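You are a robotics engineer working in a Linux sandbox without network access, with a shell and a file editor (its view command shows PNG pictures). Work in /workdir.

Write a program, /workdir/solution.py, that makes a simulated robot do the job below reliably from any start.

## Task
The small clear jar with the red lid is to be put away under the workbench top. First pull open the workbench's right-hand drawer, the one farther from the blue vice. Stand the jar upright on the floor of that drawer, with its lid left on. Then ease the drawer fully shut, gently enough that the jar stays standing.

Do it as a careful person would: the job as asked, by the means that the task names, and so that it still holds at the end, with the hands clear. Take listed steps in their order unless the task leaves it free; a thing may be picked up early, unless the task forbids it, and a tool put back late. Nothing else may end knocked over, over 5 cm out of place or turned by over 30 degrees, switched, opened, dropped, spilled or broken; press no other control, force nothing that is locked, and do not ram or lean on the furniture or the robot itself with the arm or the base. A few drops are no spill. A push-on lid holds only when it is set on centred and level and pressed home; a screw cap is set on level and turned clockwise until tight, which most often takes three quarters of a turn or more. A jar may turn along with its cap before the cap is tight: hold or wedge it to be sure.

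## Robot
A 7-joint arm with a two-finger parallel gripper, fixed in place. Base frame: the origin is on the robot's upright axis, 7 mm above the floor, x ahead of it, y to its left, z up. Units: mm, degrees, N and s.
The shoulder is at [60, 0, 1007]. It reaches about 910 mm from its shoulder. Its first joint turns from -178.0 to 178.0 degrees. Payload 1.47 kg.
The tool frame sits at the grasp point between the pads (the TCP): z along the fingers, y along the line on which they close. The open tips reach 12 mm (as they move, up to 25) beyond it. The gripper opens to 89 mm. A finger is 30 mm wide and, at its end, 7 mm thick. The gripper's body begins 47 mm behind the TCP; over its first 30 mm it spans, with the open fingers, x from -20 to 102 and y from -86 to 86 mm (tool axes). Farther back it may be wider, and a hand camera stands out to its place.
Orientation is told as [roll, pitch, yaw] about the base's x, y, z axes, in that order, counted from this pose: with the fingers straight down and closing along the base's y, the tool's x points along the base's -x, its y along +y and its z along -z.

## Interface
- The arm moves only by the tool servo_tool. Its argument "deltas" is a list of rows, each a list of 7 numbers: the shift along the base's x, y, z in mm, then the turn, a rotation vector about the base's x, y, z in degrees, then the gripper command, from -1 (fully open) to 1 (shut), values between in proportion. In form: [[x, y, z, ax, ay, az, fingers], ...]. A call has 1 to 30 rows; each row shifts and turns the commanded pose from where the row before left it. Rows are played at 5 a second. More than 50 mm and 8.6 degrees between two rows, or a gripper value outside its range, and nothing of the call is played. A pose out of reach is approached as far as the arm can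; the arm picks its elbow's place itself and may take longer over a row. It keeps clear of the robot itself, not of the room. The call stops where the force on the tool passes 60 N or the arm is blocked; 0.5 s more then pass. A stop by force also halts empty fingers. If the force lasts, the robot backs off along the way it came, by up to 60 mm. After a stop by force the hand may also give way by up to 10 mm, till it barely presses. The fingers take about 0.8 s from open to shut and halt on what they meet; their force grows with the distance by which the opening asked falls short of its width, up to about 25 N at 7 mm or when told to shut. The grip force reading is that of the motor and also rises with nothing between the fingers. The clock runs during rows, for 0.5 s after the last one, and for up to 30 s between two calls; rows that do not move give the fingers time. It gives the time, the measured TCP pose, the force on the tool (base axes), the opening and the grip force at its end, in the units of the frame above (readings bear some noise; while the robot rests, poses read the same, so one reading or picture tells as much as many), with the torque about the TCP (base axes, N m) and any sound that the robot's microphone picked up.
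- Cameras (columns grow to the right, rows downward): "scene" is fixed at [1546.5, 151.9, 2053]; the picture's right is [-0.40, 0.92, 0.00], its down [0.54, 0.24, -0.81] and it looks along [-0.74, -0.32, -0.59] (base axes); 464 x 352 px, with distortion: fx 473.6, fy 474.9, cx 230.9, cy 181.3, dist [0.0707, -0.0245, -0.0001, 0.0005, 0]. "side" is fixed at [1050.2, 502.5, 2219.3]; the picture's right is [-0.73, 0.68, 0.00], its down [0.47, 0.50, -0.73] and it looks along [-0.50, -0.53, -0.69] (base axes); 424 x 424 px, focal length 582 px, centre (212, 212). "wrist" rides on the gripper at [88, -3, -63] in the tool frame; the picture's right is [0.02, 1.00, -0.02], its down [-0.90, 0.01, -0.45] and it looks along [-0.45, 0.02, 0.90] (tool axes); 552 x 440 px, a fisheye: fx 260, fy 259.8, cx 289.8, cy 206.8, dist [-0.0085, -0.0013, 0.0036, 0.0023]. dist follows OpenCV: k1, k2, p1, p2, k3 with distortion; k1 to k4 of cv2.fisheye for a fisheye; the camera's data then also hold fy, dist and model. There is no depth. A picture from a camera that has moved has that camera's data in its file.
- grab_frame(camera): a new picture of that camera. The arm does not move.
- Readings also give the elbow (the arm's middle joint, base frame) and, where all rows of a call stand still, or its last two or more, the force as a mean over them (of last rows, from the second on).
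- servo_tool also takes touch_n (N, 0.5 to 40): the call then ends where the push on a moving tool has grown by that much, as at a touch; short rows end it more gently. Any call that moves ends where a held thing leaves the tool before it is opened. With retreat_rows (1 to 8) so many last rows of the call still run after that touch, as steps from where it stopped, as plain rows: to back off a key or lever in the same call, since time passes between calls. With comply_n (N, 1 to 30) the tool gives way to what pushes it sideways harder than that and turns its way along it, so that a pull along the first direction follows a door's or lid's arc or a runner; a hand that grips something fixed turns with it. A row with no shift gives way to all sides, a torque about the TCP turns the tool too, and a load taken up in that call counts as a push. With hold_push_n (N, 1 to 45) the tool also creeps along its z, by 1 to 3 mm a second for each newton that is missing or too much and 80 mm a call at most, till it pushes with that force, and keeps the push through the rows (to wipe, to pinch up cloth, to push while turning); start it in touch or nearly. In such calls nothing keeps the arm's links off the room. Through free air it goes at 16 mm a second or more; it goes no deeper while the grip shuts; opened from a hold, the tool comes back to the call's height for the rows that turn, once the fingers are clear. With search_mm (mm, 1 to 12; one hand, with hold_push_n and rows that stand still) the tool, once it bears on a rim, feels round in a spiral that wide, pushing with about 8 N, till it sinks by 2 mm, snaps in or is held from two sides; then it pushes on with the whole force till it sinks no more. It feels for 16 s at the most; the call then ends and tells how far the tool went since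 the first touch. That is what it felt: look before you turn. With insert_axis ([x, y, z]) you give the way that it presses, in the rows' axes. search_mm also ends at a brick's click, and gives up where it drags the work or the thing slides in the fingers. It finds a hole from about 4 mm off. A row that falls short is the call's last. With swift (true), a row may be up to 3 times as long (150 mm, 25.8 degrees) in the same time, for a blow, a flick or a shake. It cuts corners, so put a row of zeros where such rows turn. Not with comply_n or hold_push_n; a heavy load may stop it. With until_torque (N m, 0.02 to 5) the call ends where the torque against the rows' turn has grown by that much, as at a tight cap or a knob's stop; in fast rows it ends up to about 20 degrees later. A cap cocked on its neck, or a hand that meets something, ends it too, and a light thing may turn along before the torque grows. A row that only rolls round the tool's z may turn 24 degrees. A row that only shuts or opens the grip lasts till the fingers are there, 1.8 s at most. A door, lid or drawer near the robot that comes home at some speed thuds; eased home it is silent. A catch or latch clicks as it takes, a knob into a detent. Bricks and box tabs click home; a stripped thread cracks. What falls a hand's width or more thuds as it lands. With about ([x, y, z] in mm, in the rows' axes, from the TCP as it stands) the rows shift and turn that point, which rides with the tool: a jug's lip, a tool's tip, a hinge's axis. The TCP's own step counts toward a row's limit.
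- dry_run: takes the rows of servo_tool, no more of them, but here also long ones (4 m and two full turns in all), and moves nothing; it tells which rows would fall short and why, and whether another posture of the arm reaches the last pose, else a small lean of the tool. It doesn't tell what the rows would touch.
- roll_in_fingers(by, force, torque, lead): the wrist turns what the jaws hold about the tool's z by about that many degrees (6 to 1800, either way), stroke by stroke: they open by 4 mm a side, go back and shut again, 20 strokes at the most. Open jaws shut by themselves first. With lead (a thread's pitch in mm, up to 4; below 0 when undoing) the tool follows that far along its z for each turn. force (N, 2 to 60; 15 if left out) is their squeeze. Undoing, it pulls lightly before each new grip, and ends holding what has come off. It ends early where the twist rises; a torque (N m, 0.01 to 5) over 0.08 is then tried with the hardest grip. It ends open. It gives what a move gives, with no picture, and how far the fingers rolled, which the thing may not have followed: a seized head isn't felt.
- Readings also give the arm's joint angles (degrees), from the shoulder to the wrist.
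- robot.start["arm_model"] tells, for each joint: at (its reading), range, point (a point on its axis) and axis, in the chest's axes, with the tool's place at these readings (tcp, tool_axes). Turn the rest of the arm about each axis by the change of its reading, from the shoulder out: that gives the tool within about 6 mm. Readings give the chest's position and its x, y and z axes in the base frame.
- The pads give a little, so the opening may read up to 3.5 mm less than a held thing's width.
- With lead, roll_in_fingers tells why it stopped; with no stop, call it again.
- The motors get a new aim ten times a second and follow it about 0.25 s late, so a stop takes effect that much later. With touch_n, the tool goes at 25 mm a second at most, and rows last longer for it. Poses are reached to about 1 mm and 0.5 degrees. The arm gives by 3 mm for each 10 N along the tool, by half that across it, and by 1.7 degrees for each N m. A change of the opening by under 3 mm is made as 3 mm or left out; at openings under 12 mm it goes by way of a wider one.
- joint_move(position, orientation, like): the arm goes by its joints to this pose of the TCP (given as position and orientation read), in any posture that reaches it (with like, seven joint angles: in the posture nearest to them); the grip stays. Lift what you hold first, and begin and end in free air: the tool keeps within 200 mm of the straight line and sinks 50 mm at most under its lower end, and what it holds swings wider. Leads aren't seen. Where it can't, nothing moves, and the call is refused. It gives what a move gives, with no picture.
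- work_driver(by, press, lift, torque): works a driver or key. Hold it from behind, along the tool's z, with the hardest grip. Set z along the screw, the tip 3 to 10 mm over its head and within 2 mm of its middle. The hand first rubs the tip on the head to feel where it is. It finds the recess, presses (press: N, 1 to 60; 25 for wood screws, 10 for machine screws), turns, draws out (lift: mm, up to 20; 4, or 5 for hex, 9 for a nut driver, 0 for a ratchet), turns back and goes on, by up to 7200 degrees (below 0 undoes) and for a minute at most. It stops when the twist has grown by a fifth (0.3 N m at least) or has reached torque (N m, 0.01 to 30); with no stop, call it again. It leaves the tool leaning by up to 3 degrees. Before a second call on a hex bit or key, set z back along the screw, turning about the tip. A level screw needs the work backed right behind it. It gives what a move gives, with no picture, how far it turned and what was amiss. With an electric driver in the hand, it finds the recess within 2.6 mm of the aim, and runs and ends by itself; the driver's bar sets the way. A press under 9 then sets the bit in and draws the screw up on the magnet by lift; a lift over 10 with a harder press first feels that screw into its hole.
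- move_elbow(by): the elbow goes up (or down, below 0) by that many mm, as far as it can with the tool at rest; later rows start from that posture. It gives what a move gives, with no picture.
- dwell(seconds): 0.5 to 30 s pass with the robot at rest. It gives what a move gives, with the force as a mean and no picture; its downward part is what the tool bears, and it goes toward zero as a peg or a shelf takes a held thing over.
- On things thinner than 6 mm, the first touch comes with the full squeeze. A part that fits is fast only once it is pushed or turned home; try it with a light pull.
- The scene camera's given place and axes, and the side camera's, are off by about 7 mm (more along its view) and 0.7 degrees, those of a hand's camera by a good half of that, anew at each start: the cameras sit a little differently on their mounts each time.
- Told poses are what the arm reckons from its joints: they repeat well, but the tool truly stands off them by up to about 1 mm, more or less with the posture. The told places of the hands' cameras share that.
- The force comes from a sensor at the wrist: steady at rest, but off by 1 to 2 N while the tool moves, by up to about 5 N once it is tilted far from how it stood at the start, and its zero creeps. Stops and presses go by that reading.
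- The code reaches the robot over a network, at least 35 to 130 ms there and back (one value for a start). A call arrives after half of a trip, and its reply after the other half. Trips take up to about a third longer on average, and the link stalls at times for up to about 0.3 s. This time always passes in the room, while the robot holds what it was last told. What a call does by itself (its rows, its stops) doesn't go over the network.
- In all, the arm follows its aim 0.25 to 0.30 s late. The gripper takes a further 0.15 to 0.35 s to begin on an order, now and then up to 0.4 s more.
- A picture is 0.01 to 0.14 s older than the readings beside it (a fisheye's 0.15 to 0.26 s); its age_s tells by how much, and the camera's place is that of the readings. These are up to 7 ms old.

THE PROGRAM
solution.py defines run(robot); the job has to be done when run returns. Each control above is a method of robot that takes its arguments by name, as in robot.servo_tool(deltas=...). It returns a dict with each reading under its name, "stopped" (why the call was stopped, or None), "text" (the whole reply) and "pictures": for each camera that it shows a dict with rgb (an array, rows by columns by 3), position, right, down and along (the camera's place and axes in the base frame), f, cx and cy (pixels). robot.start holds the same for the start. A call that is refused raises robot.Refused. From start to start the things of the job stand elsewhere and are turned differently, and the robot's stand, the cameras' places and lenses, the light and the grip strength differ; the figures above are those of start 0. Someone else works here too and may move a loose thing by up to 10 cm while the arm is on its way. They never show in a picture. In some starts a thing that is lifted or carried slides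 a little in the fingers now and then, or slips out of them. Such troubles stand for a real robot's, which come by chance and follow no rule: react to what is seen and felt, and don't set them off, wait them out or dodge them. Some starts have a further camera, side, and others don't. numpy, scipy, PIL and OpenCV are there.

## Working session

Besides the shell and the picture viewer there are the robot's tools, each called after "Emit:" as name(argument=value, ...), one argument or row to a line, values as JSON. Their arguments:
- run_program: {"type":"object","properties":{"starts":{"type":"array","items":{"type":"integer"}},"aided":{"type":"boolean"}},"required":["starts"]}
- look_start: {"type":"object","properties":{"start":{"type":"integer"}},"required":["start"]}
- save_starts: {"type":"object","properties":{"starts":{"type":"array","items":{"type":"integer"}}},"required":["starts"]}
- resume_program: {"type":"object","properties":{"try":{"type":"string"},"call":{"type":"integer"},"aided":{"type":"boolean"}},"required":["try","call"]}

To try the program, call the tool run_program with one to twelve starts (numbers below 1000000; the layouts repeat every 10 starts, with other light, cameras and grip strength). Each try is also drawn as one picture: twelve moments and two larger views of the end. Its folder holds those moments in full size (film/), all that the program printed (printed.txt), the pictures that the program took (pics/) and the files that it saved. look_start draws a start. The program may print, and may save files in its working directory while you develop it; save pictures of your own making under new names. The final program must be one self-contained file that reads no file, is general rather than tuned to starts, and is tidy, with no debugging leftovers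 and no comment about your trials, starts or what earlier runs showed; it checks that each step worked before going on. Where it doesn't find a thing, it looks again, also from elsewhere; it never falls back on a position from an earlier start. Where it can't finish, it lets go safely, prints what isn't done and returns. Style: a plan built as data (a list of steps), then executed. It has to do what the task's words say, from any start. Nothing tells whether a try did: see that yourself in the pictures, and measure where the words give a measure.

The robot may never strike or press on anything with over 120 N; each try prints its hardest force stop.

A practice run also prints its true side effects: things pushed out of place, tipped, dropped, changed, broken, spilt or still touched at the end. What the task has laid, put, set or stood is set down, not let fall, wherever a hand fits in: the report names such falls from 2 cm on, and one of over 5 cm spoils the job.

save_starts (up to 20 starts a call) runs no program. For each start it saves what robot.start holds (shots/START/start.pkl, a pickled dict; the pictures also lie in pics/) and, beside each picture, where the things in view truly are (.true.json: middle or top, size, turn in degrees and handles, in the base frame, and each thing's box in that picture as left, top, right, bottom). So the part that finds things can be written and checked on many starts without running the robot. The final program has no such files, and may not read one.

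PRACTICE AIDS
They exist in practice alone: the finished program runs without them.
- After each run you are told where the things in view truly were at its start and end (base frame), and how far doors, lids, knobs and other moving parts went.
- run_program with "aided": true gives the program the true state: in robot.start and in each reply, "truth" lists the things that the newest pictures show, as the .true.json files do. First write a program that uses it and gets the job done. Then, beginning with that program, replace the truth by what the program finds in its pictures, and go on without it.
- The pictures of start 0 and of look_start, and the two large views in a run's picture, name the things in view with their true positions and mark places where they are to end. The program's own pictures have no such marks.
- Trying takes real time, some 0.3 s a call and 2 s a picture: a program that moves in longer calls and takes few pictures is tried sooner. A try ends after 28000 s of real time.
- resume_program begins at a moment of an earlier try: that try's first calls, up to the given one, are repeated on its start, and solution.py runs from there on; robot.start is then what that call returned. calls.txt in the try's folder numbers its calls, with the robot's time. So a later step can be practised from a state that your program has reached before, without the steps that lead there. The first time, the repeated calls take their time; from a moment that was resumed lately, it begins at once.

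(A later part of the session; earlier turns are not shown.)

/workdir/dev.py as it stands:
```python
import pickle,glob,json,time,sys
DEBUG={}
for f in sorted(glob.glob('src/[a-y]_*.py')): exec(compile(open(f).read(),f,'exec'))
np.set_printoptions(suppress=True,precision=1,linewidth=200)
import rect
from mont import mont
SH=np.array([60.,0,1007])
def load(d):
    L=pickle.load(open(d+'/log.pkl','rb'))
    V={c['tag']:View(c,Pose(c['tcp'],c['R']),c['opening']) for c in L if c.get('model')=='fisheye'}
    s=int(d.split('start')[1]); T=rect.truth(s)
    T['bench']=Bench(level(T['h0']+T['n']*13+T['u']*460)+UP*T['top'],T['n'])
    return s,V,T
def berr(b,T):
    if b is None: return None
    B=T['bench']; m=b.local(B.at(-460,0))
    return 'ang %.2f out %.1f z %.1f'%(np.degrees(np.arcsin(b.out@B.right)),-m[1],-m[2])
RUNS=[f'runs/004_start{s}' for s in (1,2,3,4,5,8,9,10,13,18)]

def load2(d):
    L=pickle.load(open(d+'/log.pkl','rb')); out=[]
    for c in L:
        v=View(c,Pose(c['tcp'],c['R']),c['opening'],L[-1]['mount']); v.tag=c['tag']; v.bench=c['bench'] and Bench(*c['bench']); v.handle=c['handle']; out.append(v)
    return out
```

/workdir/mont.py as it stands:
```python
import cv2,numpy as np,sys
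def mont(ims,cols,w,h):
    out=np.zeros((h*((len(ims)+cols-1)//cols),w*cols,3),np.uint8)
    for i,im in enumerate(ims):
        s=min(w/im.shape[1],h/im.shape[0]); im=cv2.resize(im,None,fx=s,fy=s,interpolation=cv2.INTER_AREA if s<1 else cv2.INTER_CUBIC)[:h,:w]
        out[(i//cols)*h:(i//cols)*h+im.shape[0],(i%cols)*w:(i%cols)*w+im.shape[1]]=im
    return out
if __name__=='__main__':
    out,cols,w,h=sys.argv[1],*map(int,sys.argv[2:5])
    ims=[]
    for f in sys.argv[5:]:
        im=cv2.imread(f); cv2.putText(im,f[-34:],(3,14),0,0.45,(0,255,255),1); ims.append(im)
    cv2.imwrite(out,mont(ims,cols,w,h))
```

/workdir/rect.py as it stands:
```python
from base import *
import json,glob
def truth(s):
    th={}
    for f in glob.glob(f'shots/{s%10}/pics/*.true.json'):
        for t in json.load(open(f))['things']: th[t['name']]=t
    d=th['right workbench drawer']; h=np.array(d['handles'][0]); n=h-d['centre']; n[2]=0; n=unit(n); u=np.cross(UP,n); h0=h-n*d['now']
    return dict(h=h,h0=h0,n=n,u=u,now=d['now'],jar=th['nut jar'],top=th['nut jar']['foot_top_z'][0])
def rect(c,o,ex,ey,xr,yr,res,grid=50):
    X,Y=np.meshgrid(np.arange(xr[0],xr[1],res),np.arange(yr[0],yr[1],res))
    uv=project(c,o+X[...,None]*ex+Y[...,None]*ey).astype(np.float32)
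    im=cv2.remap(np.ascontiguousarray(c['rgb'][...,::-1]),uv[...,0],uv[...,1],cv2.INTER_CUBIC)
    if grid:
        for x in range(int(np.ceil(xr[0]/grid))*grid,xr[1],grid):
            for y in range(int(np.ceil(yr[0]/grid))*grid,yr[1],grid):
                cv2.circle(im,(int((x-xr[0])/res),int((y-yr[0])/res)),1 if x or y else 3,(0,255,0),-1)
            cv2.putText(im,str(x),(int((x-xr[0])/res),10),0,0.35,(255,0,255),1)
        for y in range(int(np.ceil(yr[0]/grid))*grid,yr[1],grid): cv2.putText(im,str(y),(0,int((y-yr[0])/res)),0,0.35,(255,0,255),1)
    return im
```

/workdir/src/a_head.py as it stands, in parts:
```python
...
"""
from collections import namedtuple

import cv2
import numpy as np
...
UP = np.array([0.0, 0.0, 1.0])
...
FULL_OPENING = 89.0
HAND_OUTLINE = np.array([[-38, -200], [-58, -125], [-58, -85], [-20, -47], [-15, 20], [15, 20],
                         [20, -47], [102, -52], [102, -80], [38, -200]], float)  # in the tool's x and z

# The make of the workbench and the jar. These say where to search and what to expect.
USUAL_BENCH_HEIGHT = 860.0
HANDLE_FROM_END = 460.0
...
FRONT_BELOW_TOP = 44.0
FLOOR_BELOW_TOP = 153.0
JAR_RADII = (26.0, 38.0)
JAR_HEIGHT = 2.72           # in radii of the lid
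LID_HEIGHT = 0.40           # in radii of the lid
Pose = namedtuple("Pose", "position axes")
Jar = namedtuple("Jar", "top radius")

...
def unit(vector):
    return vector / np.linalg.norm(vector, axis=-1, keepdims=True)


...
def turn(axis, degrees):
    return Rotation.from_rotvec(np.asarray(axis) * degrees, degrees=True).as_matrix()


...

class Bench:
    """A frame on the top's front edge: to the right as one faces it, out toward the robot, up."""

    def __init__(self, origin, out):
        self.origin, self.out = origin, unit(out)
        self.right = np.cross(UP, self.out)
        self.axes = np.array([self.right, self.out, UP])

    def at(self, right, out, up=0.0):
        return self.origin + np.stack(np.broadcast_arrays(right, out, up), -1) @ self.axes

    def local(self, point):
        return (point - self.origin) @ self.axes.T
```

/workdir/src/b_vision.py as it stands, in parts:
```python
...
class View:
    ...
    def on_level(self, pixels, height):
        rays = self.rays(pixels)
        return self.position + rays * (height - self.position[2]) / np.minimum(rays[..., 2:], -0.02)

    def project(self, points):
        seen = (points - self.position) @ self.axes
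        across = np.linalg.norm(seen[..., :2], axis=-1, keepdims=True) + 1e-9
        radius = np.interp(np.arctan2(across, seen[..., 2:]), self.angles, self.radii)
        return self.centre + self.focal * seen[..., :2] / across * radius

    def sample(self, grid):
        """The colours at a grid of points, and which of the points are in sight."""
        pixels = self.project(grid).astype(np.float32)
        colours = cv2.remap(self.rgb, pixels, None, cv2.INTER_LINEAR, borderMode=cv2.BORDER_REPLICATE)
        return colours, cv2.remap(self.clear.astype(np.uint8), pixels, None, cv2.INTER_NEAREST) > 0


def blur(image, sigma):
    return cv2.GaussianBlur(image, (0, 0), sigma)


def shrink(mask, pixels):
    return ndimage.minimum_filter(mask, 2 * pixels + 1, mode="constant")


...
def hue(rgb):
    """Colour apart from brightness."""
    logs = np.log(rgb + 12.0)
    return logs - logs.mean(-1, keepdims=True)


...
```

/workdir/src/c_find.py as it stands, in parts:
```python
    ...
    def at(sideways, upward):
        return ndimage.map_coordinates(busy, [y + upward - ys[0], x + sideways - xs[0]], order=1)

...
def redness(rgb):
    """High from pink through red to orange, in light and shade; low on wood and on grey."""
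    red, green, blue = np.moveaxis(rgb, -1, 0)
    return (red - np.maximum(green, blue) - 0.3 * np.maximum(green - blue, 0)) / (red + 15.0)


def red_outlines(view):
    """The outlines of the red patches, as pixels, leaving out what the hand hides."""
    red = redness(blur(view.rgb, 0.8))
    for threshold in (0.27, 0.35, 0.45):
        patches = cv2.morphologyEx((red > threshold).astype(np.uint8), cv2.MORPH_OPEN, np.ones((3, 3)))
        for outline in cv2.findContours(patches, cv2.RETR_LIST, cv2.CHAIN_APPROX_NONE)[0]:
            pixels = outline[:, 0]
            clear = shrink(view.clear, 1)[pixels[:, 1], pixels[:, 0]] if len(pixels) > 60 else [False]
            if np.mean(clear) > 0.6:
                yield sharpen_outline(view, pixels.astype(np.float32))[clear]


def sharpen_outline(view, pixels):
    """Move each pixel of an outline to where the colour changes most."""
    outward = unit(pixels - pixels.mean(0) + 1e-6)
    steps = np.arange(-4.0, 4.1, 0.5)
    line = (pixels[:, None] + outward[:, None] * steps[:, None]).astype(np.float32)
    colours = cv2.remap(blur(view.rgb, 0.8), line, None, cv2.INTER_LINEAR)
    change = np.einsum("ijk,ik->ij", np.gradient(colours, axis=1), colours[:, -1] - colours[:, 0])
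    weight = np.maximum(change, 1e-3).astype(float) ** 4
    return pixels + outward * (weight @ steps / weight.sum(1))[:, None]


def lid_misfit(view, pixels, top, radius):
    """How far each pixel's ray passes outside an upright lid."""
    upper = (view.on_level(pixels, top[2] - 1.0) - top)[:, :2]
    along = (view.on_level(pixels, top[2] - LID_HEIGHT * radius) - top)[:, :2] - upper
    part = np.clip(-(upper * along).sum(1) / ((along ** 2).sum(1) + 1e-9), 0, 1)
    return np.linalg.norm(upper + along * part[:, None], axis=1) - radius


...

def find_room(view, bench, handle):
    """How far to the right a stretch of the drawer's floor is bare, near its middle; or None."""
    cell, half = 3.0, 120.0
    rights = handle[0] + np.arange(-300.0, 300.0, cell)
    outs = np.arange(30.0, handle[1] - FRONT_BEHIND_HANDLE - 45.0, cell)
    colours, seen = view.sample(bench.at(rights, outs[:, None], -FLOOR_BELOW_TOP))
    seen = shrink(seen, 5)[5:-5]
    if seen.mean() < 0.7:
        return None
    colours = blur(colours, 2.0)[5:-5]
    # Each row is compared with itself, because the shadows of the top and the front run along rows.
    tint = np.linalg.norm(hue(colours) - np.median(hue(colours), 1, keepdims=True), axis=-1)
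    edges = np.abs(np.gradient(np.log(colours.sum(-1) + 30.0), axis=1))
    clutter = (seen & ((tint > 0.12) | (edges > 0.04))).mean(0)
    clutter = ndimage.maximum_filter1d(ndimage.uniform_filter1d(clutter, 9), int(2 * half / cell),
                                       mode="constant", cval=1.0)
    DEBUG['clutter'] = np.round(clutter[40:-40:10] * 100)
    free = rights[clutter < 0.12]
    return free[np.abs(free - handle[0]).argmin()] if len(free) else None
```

```bash
cd /workdir && cp -r src src_v1 && python3 - <<'E'
p='src/a_head.py'; s=open(p).read()
i=s.index('HAND_OUTLINE'); j=s.index('\n# The make')
s=s[:i]+'''HAND_BOXES = [              # the open hand, as opposite corners in the tool's frame
    ((-15, 44, -25), (15, 58, 20)), ((-15, -58, -25), (15, -44, 20)),
    ((-18, 44, -70), (18, 86, -30)), ((-18, -86, -70), (18, -44, -30)),
    ((-24, -52, -85), (24, 52, -47)), ((-40, -52, -200), (40, 52, -85)),
    ((24, -24, -80), (102, 24, -52)), ((-58, -28, -125), (-40, 28, -85)),
]
'''+s[j:]
s=s.replace('Jar = namedtuple("Jar", "top radius")','Jar = namedtuple("Jar", "top axis radius")  # top is the middle of the lid; axis points out of it')
s=s.replace('''FLOOR_BELOW_TOP = 153.0
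''','''FLOOR_BELOW_TOP = 153.0
DRAWER_HALF_WIDTH = 330.0
''')
s=s.replace('''class Bench:''','''def hand_points(spacing=12.0):
    """Points that fill the open hand, in the tool's frame."""
    blocks = [np.meshgrid(*[np.linspace(a, b, int((b - a) / spacing) + 2) for a, b in zip(*box)])
              for box in HAND_BOXES]
    return np.vstack([np.stack(block, -1).reshape(-1, 3) for block in blocks])


class Bench:''')
open(p,'w').write(s)

p='src/c_find.py'; s=open(p).read()
i=s.index('def red_outlines'); j=s.index('def sharpen_outline')
s=s[:i]+'''def red_patches(view):
    """Each red patch's thickest spot and its outline, as pixels, but for what the hand hides."""
    red, clear = redness(blur(view.rgb, 0.8)), shrink(view.clear, 1)
    for threshold in (0.27, 0.35, 0.45):
        labels, _ = ndimage.label(ndimage.binary_opening(red > threshold, np.ones((3, 3))))
        depth = ndimage.distance_transform_edt(labels)
        for label in np.flatnonzero(np.bincount(labels.ravel())[1:] > 150) + 1:
            patch = (labels == label).astype(np.uint8)
            outline = cv2.findContours(patch, cv2.RETR_EXTERNAL, cv2.CHAIN_APPROX_NONE)[0][0][:, 0]
            seen = clear[outline[:, 1], outline[:, 0]]
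            if seen.mean() > 0.6:
                core = np.array(ndimage.maximum_position(depth * patch)[::-1], float)
                yield core, sharpen_outline(view, outline.astype(float))[seen]


'''+s[j:]
s=s.replace('''    outward = unit(pixels - pixels.mean(0) + 1e-6)
''','''    outward = unit((np.roll(pixels, 4, 0) - np.roll(pixels, -4, 0))[:, ::-1] * [1, -1] + 1e-6)
''')
i=s.index('def lid_misfit'); j=s.index('def find_room')
s=s[:i]+'''def lid_misfit(view, pixels, jar):
    """How far each pixel lies outside the lid's outline, and that outline's length, in pixels."""
    angles = np.radians(np.arange(0, 360, 4))
    circle = np.column_stack([np.cos(angles), np.sin(angles)])
    across = unit(np.cross(jar.axis, [1.0, 0.0, 1.0]))
    rim = jar.top + jar.radius * circle @ [across, np.cross(jar.axis, across)]
    rims = view.project(np.vstack([rim - jar.axis, rim - jar.axis * LID_HEIGHT * jar.radius]))
    extents = (rims @ circle.T).max(0)
    return (pixels @ circle.T - extents).max(1), 2 * np.pi * extents.mean()


def resting_jar(floor, x, y, radius, bearing=None):
    """A jar at the height floor: upright, or on its side with the lid toward bearing."""
    if bearing is None:
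        return Jar(np.array([x, y, floor + JAR_HEIGHT * radius]), UP, radius)
    return Jar(np.array([x, y, floor + radius]), turn(UP, bearing)[:, 0], radius)


def find_jars(view, floors, radii, lying=False):
    """The jars at rest at these heights whose lid would match a red patch, the best match first."""
    found, bearings = [], [[bearing] for bearing in range(0, 360, 45)] if lying else [[]]
    for (core, pixels), floor, bearing in product(red_patches(view), floors, bearings):
        height = resting_jar(floor, 0.0, 0.0, np.mean(radii), *bearing).top[2]
        if not radii[0] < np.ptp(view.on_level(pixels, height), axis=0).max() < 7 * radii[1]:
            continue
        fit = least_squares(lambda values: lid_misfit(view, pixels, resting_jar(floor, *values))[0],
                            [*view.on_level(core, height)[:2], np.mean(radii), *bearing],
                            loss="cauchy", f_scale=0.8, max_nfev=40)
        jar = resting_jar(floor, *fit.x)
        gaps, length = lid_misfit(view, pixels, jar)
        match = 1.1 * (np.abs(gaps) < 0.8 + 0.002 * length).sum() / length
        DEBUG.setdefault('fits', []).append((jar.top.round(), round(float(jar.radius), 1), round(float(match), 2), fit.x[3:].round()))
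        if radii[0] < jar.radius < radii[1] and match > 0.62:
            found.append((match, jar))
    DEBUG['err'] = max([m for m, _ in found] + [0])
    return [jar for _, jar in sorted(found, key=lambda pair: -pair[0])]


def clutter_at(view, bench, points):
    """The share of these points behind which the view shows something other than the bare top."""
    top, in_sight = view.sample(bench.at(np.arange(-800.0, -50.0, 10.0), np.arange(-200.0, -10.0, 10.0)[:, None]))
    colours, seen = view.sample(points[None])
    seen &= bench.local(view.on_level(view.project(points), bench.origin[2]))[:, 1] < -8.0
    return np.mean(seen & (np.linalg.norm(hue(colours) - np.median(hue(top[in_sight]), 0), axis=-1) > 0.2))


'''+s[j:]
s=s.replace("cell, half = 3.0, 120.0","cell, half = 3.0, 95.0")
open(p,'w').write(s)
p='src/a_head.py'; s=open(p).read()
s=s.replace("from collections import namedtuple\n","from collections import namedtuple\nfrom itertools import product\n")
open(p,'w').write(s)
E
cat > t7.py <<'E'
from dev import *
ims=[]
for d in sys.argv[1:]:
    V=load2(d); b=V[-1].bench; out=[]; t=time.time(); J=[]; false=0
    for i,v in enumerate(V):
        if i in(1,2,3,4) or 'the jar' in v.tag and 'set' not in v.tag:
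            DEBUG['fits']=[]; j=find_jars(v,[b.origin[2],b.origin[2]-153],JAR_RADII); out.append('%d:%s'%(i,'%.0f'%(DEBUG['err']*100) if j else '--'))
            if j and 'see' not in v.tag: J.append([*j[0].top,j[0].radius])
            if j: false=max([false]+[f[2] for f in DEBUG['fits'] if 26<f[1]<38 and np.linalg.norm(f[0]-j[0].top)>20])
    print(d[5:],*out,np.ptp(J,axis=0),'false',false,round(time.time()-t))
E
python3 t7.py runs/006* runs/007*
```

```text
006_start20 1:86 2:87 3:85 4:95 11:90 12:78 13:69 15:100 [1.1 1.4 0.7 0.3] false 0.57 2
006_start22 1:82 2:95 3:96 4:91 11:85 12:98 13:-- 15:98 [1.  0.9 1.  0.4] false 0.64 1
006_start26 1:93 2:94 3:89 4:93 11:97 12:99 13:-- 15:101 [0.9 0.9 1.1 0.4] false 0.21 1
006_start28 1:104 2:96 3:94 4:97 11:100 12:99 13:-- 15:100 [0.8 0.9 0.7 0.3] false 0.56 2
007_start21 1:93 2:96 3:94 4:91 11:97 12:98 13:-- 15:99 [0.8 0.7 0.5 0.2] false 0.28 2
007_start23 1:91 2:88 3:89 4:70 11:94 12:98 13:-- 15:99 [0.4 0.4 0.9 0.3] false 0.3 1
007_start24 1:92 2:97 3:97 4:92 11:91 12:99 13:64 15:101 [1.4 1.8 0.7 0.2] false 0.29 1
007_start25 1:89 2:96 3:77 4:92 11:95 12:100 13:-- 15:102 [0.9 1.2 0.6 0.2] false 0.41 2
007_start27 1:90 2:88 3:85 4:92 11:79 12:85 13:102 14:-- 16:104 [1.7 3.2 1.8 0.7] false 0.46 2
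007_start29 1:86 2:91 3:94 4:92 11:93 12:98 13:-- 15:99 [0.9 1.2 0.7 0.3] false 0.26 2
007_start30 1:91 2:89 3:93 4:89 11:89 12:81 13:80 15:99 [1.2 1.6 0.5 0.2] false 0.42 1
007_start31 1:90 2:94 3:93 4:95 11:94 12:100 13:-- 15:101 [0.7 0.6 0.9 0.3] false 0.31 2
007_start32 1:84 2:95 3:100 4:94 11:75 12:95 13:100 14:-- 16:103 [1.4 3.5 3.3 1.2] false 0.65 1
007_start33 1:92 2:89 3:92 4:72 11:92 12:99 13:-- 15:98 [0.9 0.5 0.9 0.3] false 0.22 1
007_start34 1:88 2:95 3:90 4:92 11:90 12:99 13:64 15:100 [1.2 1.9 0.9 0.3] false 0.3 1
007_start35 1:89 2:91 3:85 4:93 11:90 12:99 13:-- 15:100 [0.8 1.6 1.6 0.6] false 0.24 1
```

```bash
cd /workdir && sed -i 's/np.abs(gaps) < 0.8 + 0.002 \* length/np.abs(gaps) < 0.007 * length/; s/match > 0.62/match > 0.65/' src/c_find.py && python3 t7.py runs/006* runs/007*
```

```text
006_start20 1:86 2:87 3:85 4:97 11:90 12:82 13:69 15:100 [1.1 1.4 0.7 0.3] false 0.31 1
006_start22 1:83 2:95 3:96 4:93 11:85 12:98 13:-- 15:98 [1.  0.9 1.  0.4] false 0.41 1
006_start26 1:94 2:96 3:89 4:93 11:98 12:99 13:-- 15:101 [0.9 0.9 1.1 0.4] false 0.2 1
006_start28 1:103 2:97 3:93 4:97 11:100 12:99 13:-- 15:100 [0.8 0.9 0.7 0.3] false 0.42 1
007_start21 1:94 2:97 3:94 4:89 11:98 12:98 13:-- 15:99 [0.8 0.7 0.5 0.2] false 0.27 1
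007_start23 1:91 2:88 3:89 4:70 11:93 12:98 13:-- 15:99 [0.4 0.4 0.9 0.3] false 0.24 1
007_start24 1:92 2:97 3:97 4:94 11:92 12:99 13:68 15:101 [1.4 1.8 0.7 0.2] false 0.22 1
007_start25 1:89 2:96 3:79 4:93 11:95 12:100 13:-- 15:102 [0.9 1.2 0.5 0.2] false 0.3 1
007_start27 1:90 2:88 3:81 4:91 11:79 12:85 13:102 14:66 16:104 [1.7 3.5 1.8 0.7] false 0.44 2
007_start29 1:86 2:92 3:94 4:92 11:94 12:98 13:-- 15:99 [0.9 1.2 0.7 0.3] false 0.2 2
007_start30 1:90 2:89 3:93 4:90 11:88 12:95 13:80 15:99 [1.2 1.6 0.5 0.2] false 0.27 1
007_start31 1:91 2:95 3:93 4:94 11:95 12:100 13:-- 15:101 [0.7 0.6 0.9 0.3] false 0.28 2
007_start32 1:89 2:95 3:100 4:95 11:75 12:94 13:100 14:-- 16:103 [1.4 3.5 3.3 1.2] false 0.32 2
007_start33 1:91 2:89 3:92 4:72 11:92 12:99 13:-- 15:98 [0.9 0.5 0.9 0.3] false 0.24 1
007_start34 1:88 2:95 3:90 4:94 11:90 12:99 13:68 15:100 [1.2 1.9 0.9 0.3] false 0.26 2
007_start35 1:88 2:90 3:85 4:94 11:90 12:99 13:-- 15:100 [1.  1.5 1.6 0.6] false 0.23 1
```

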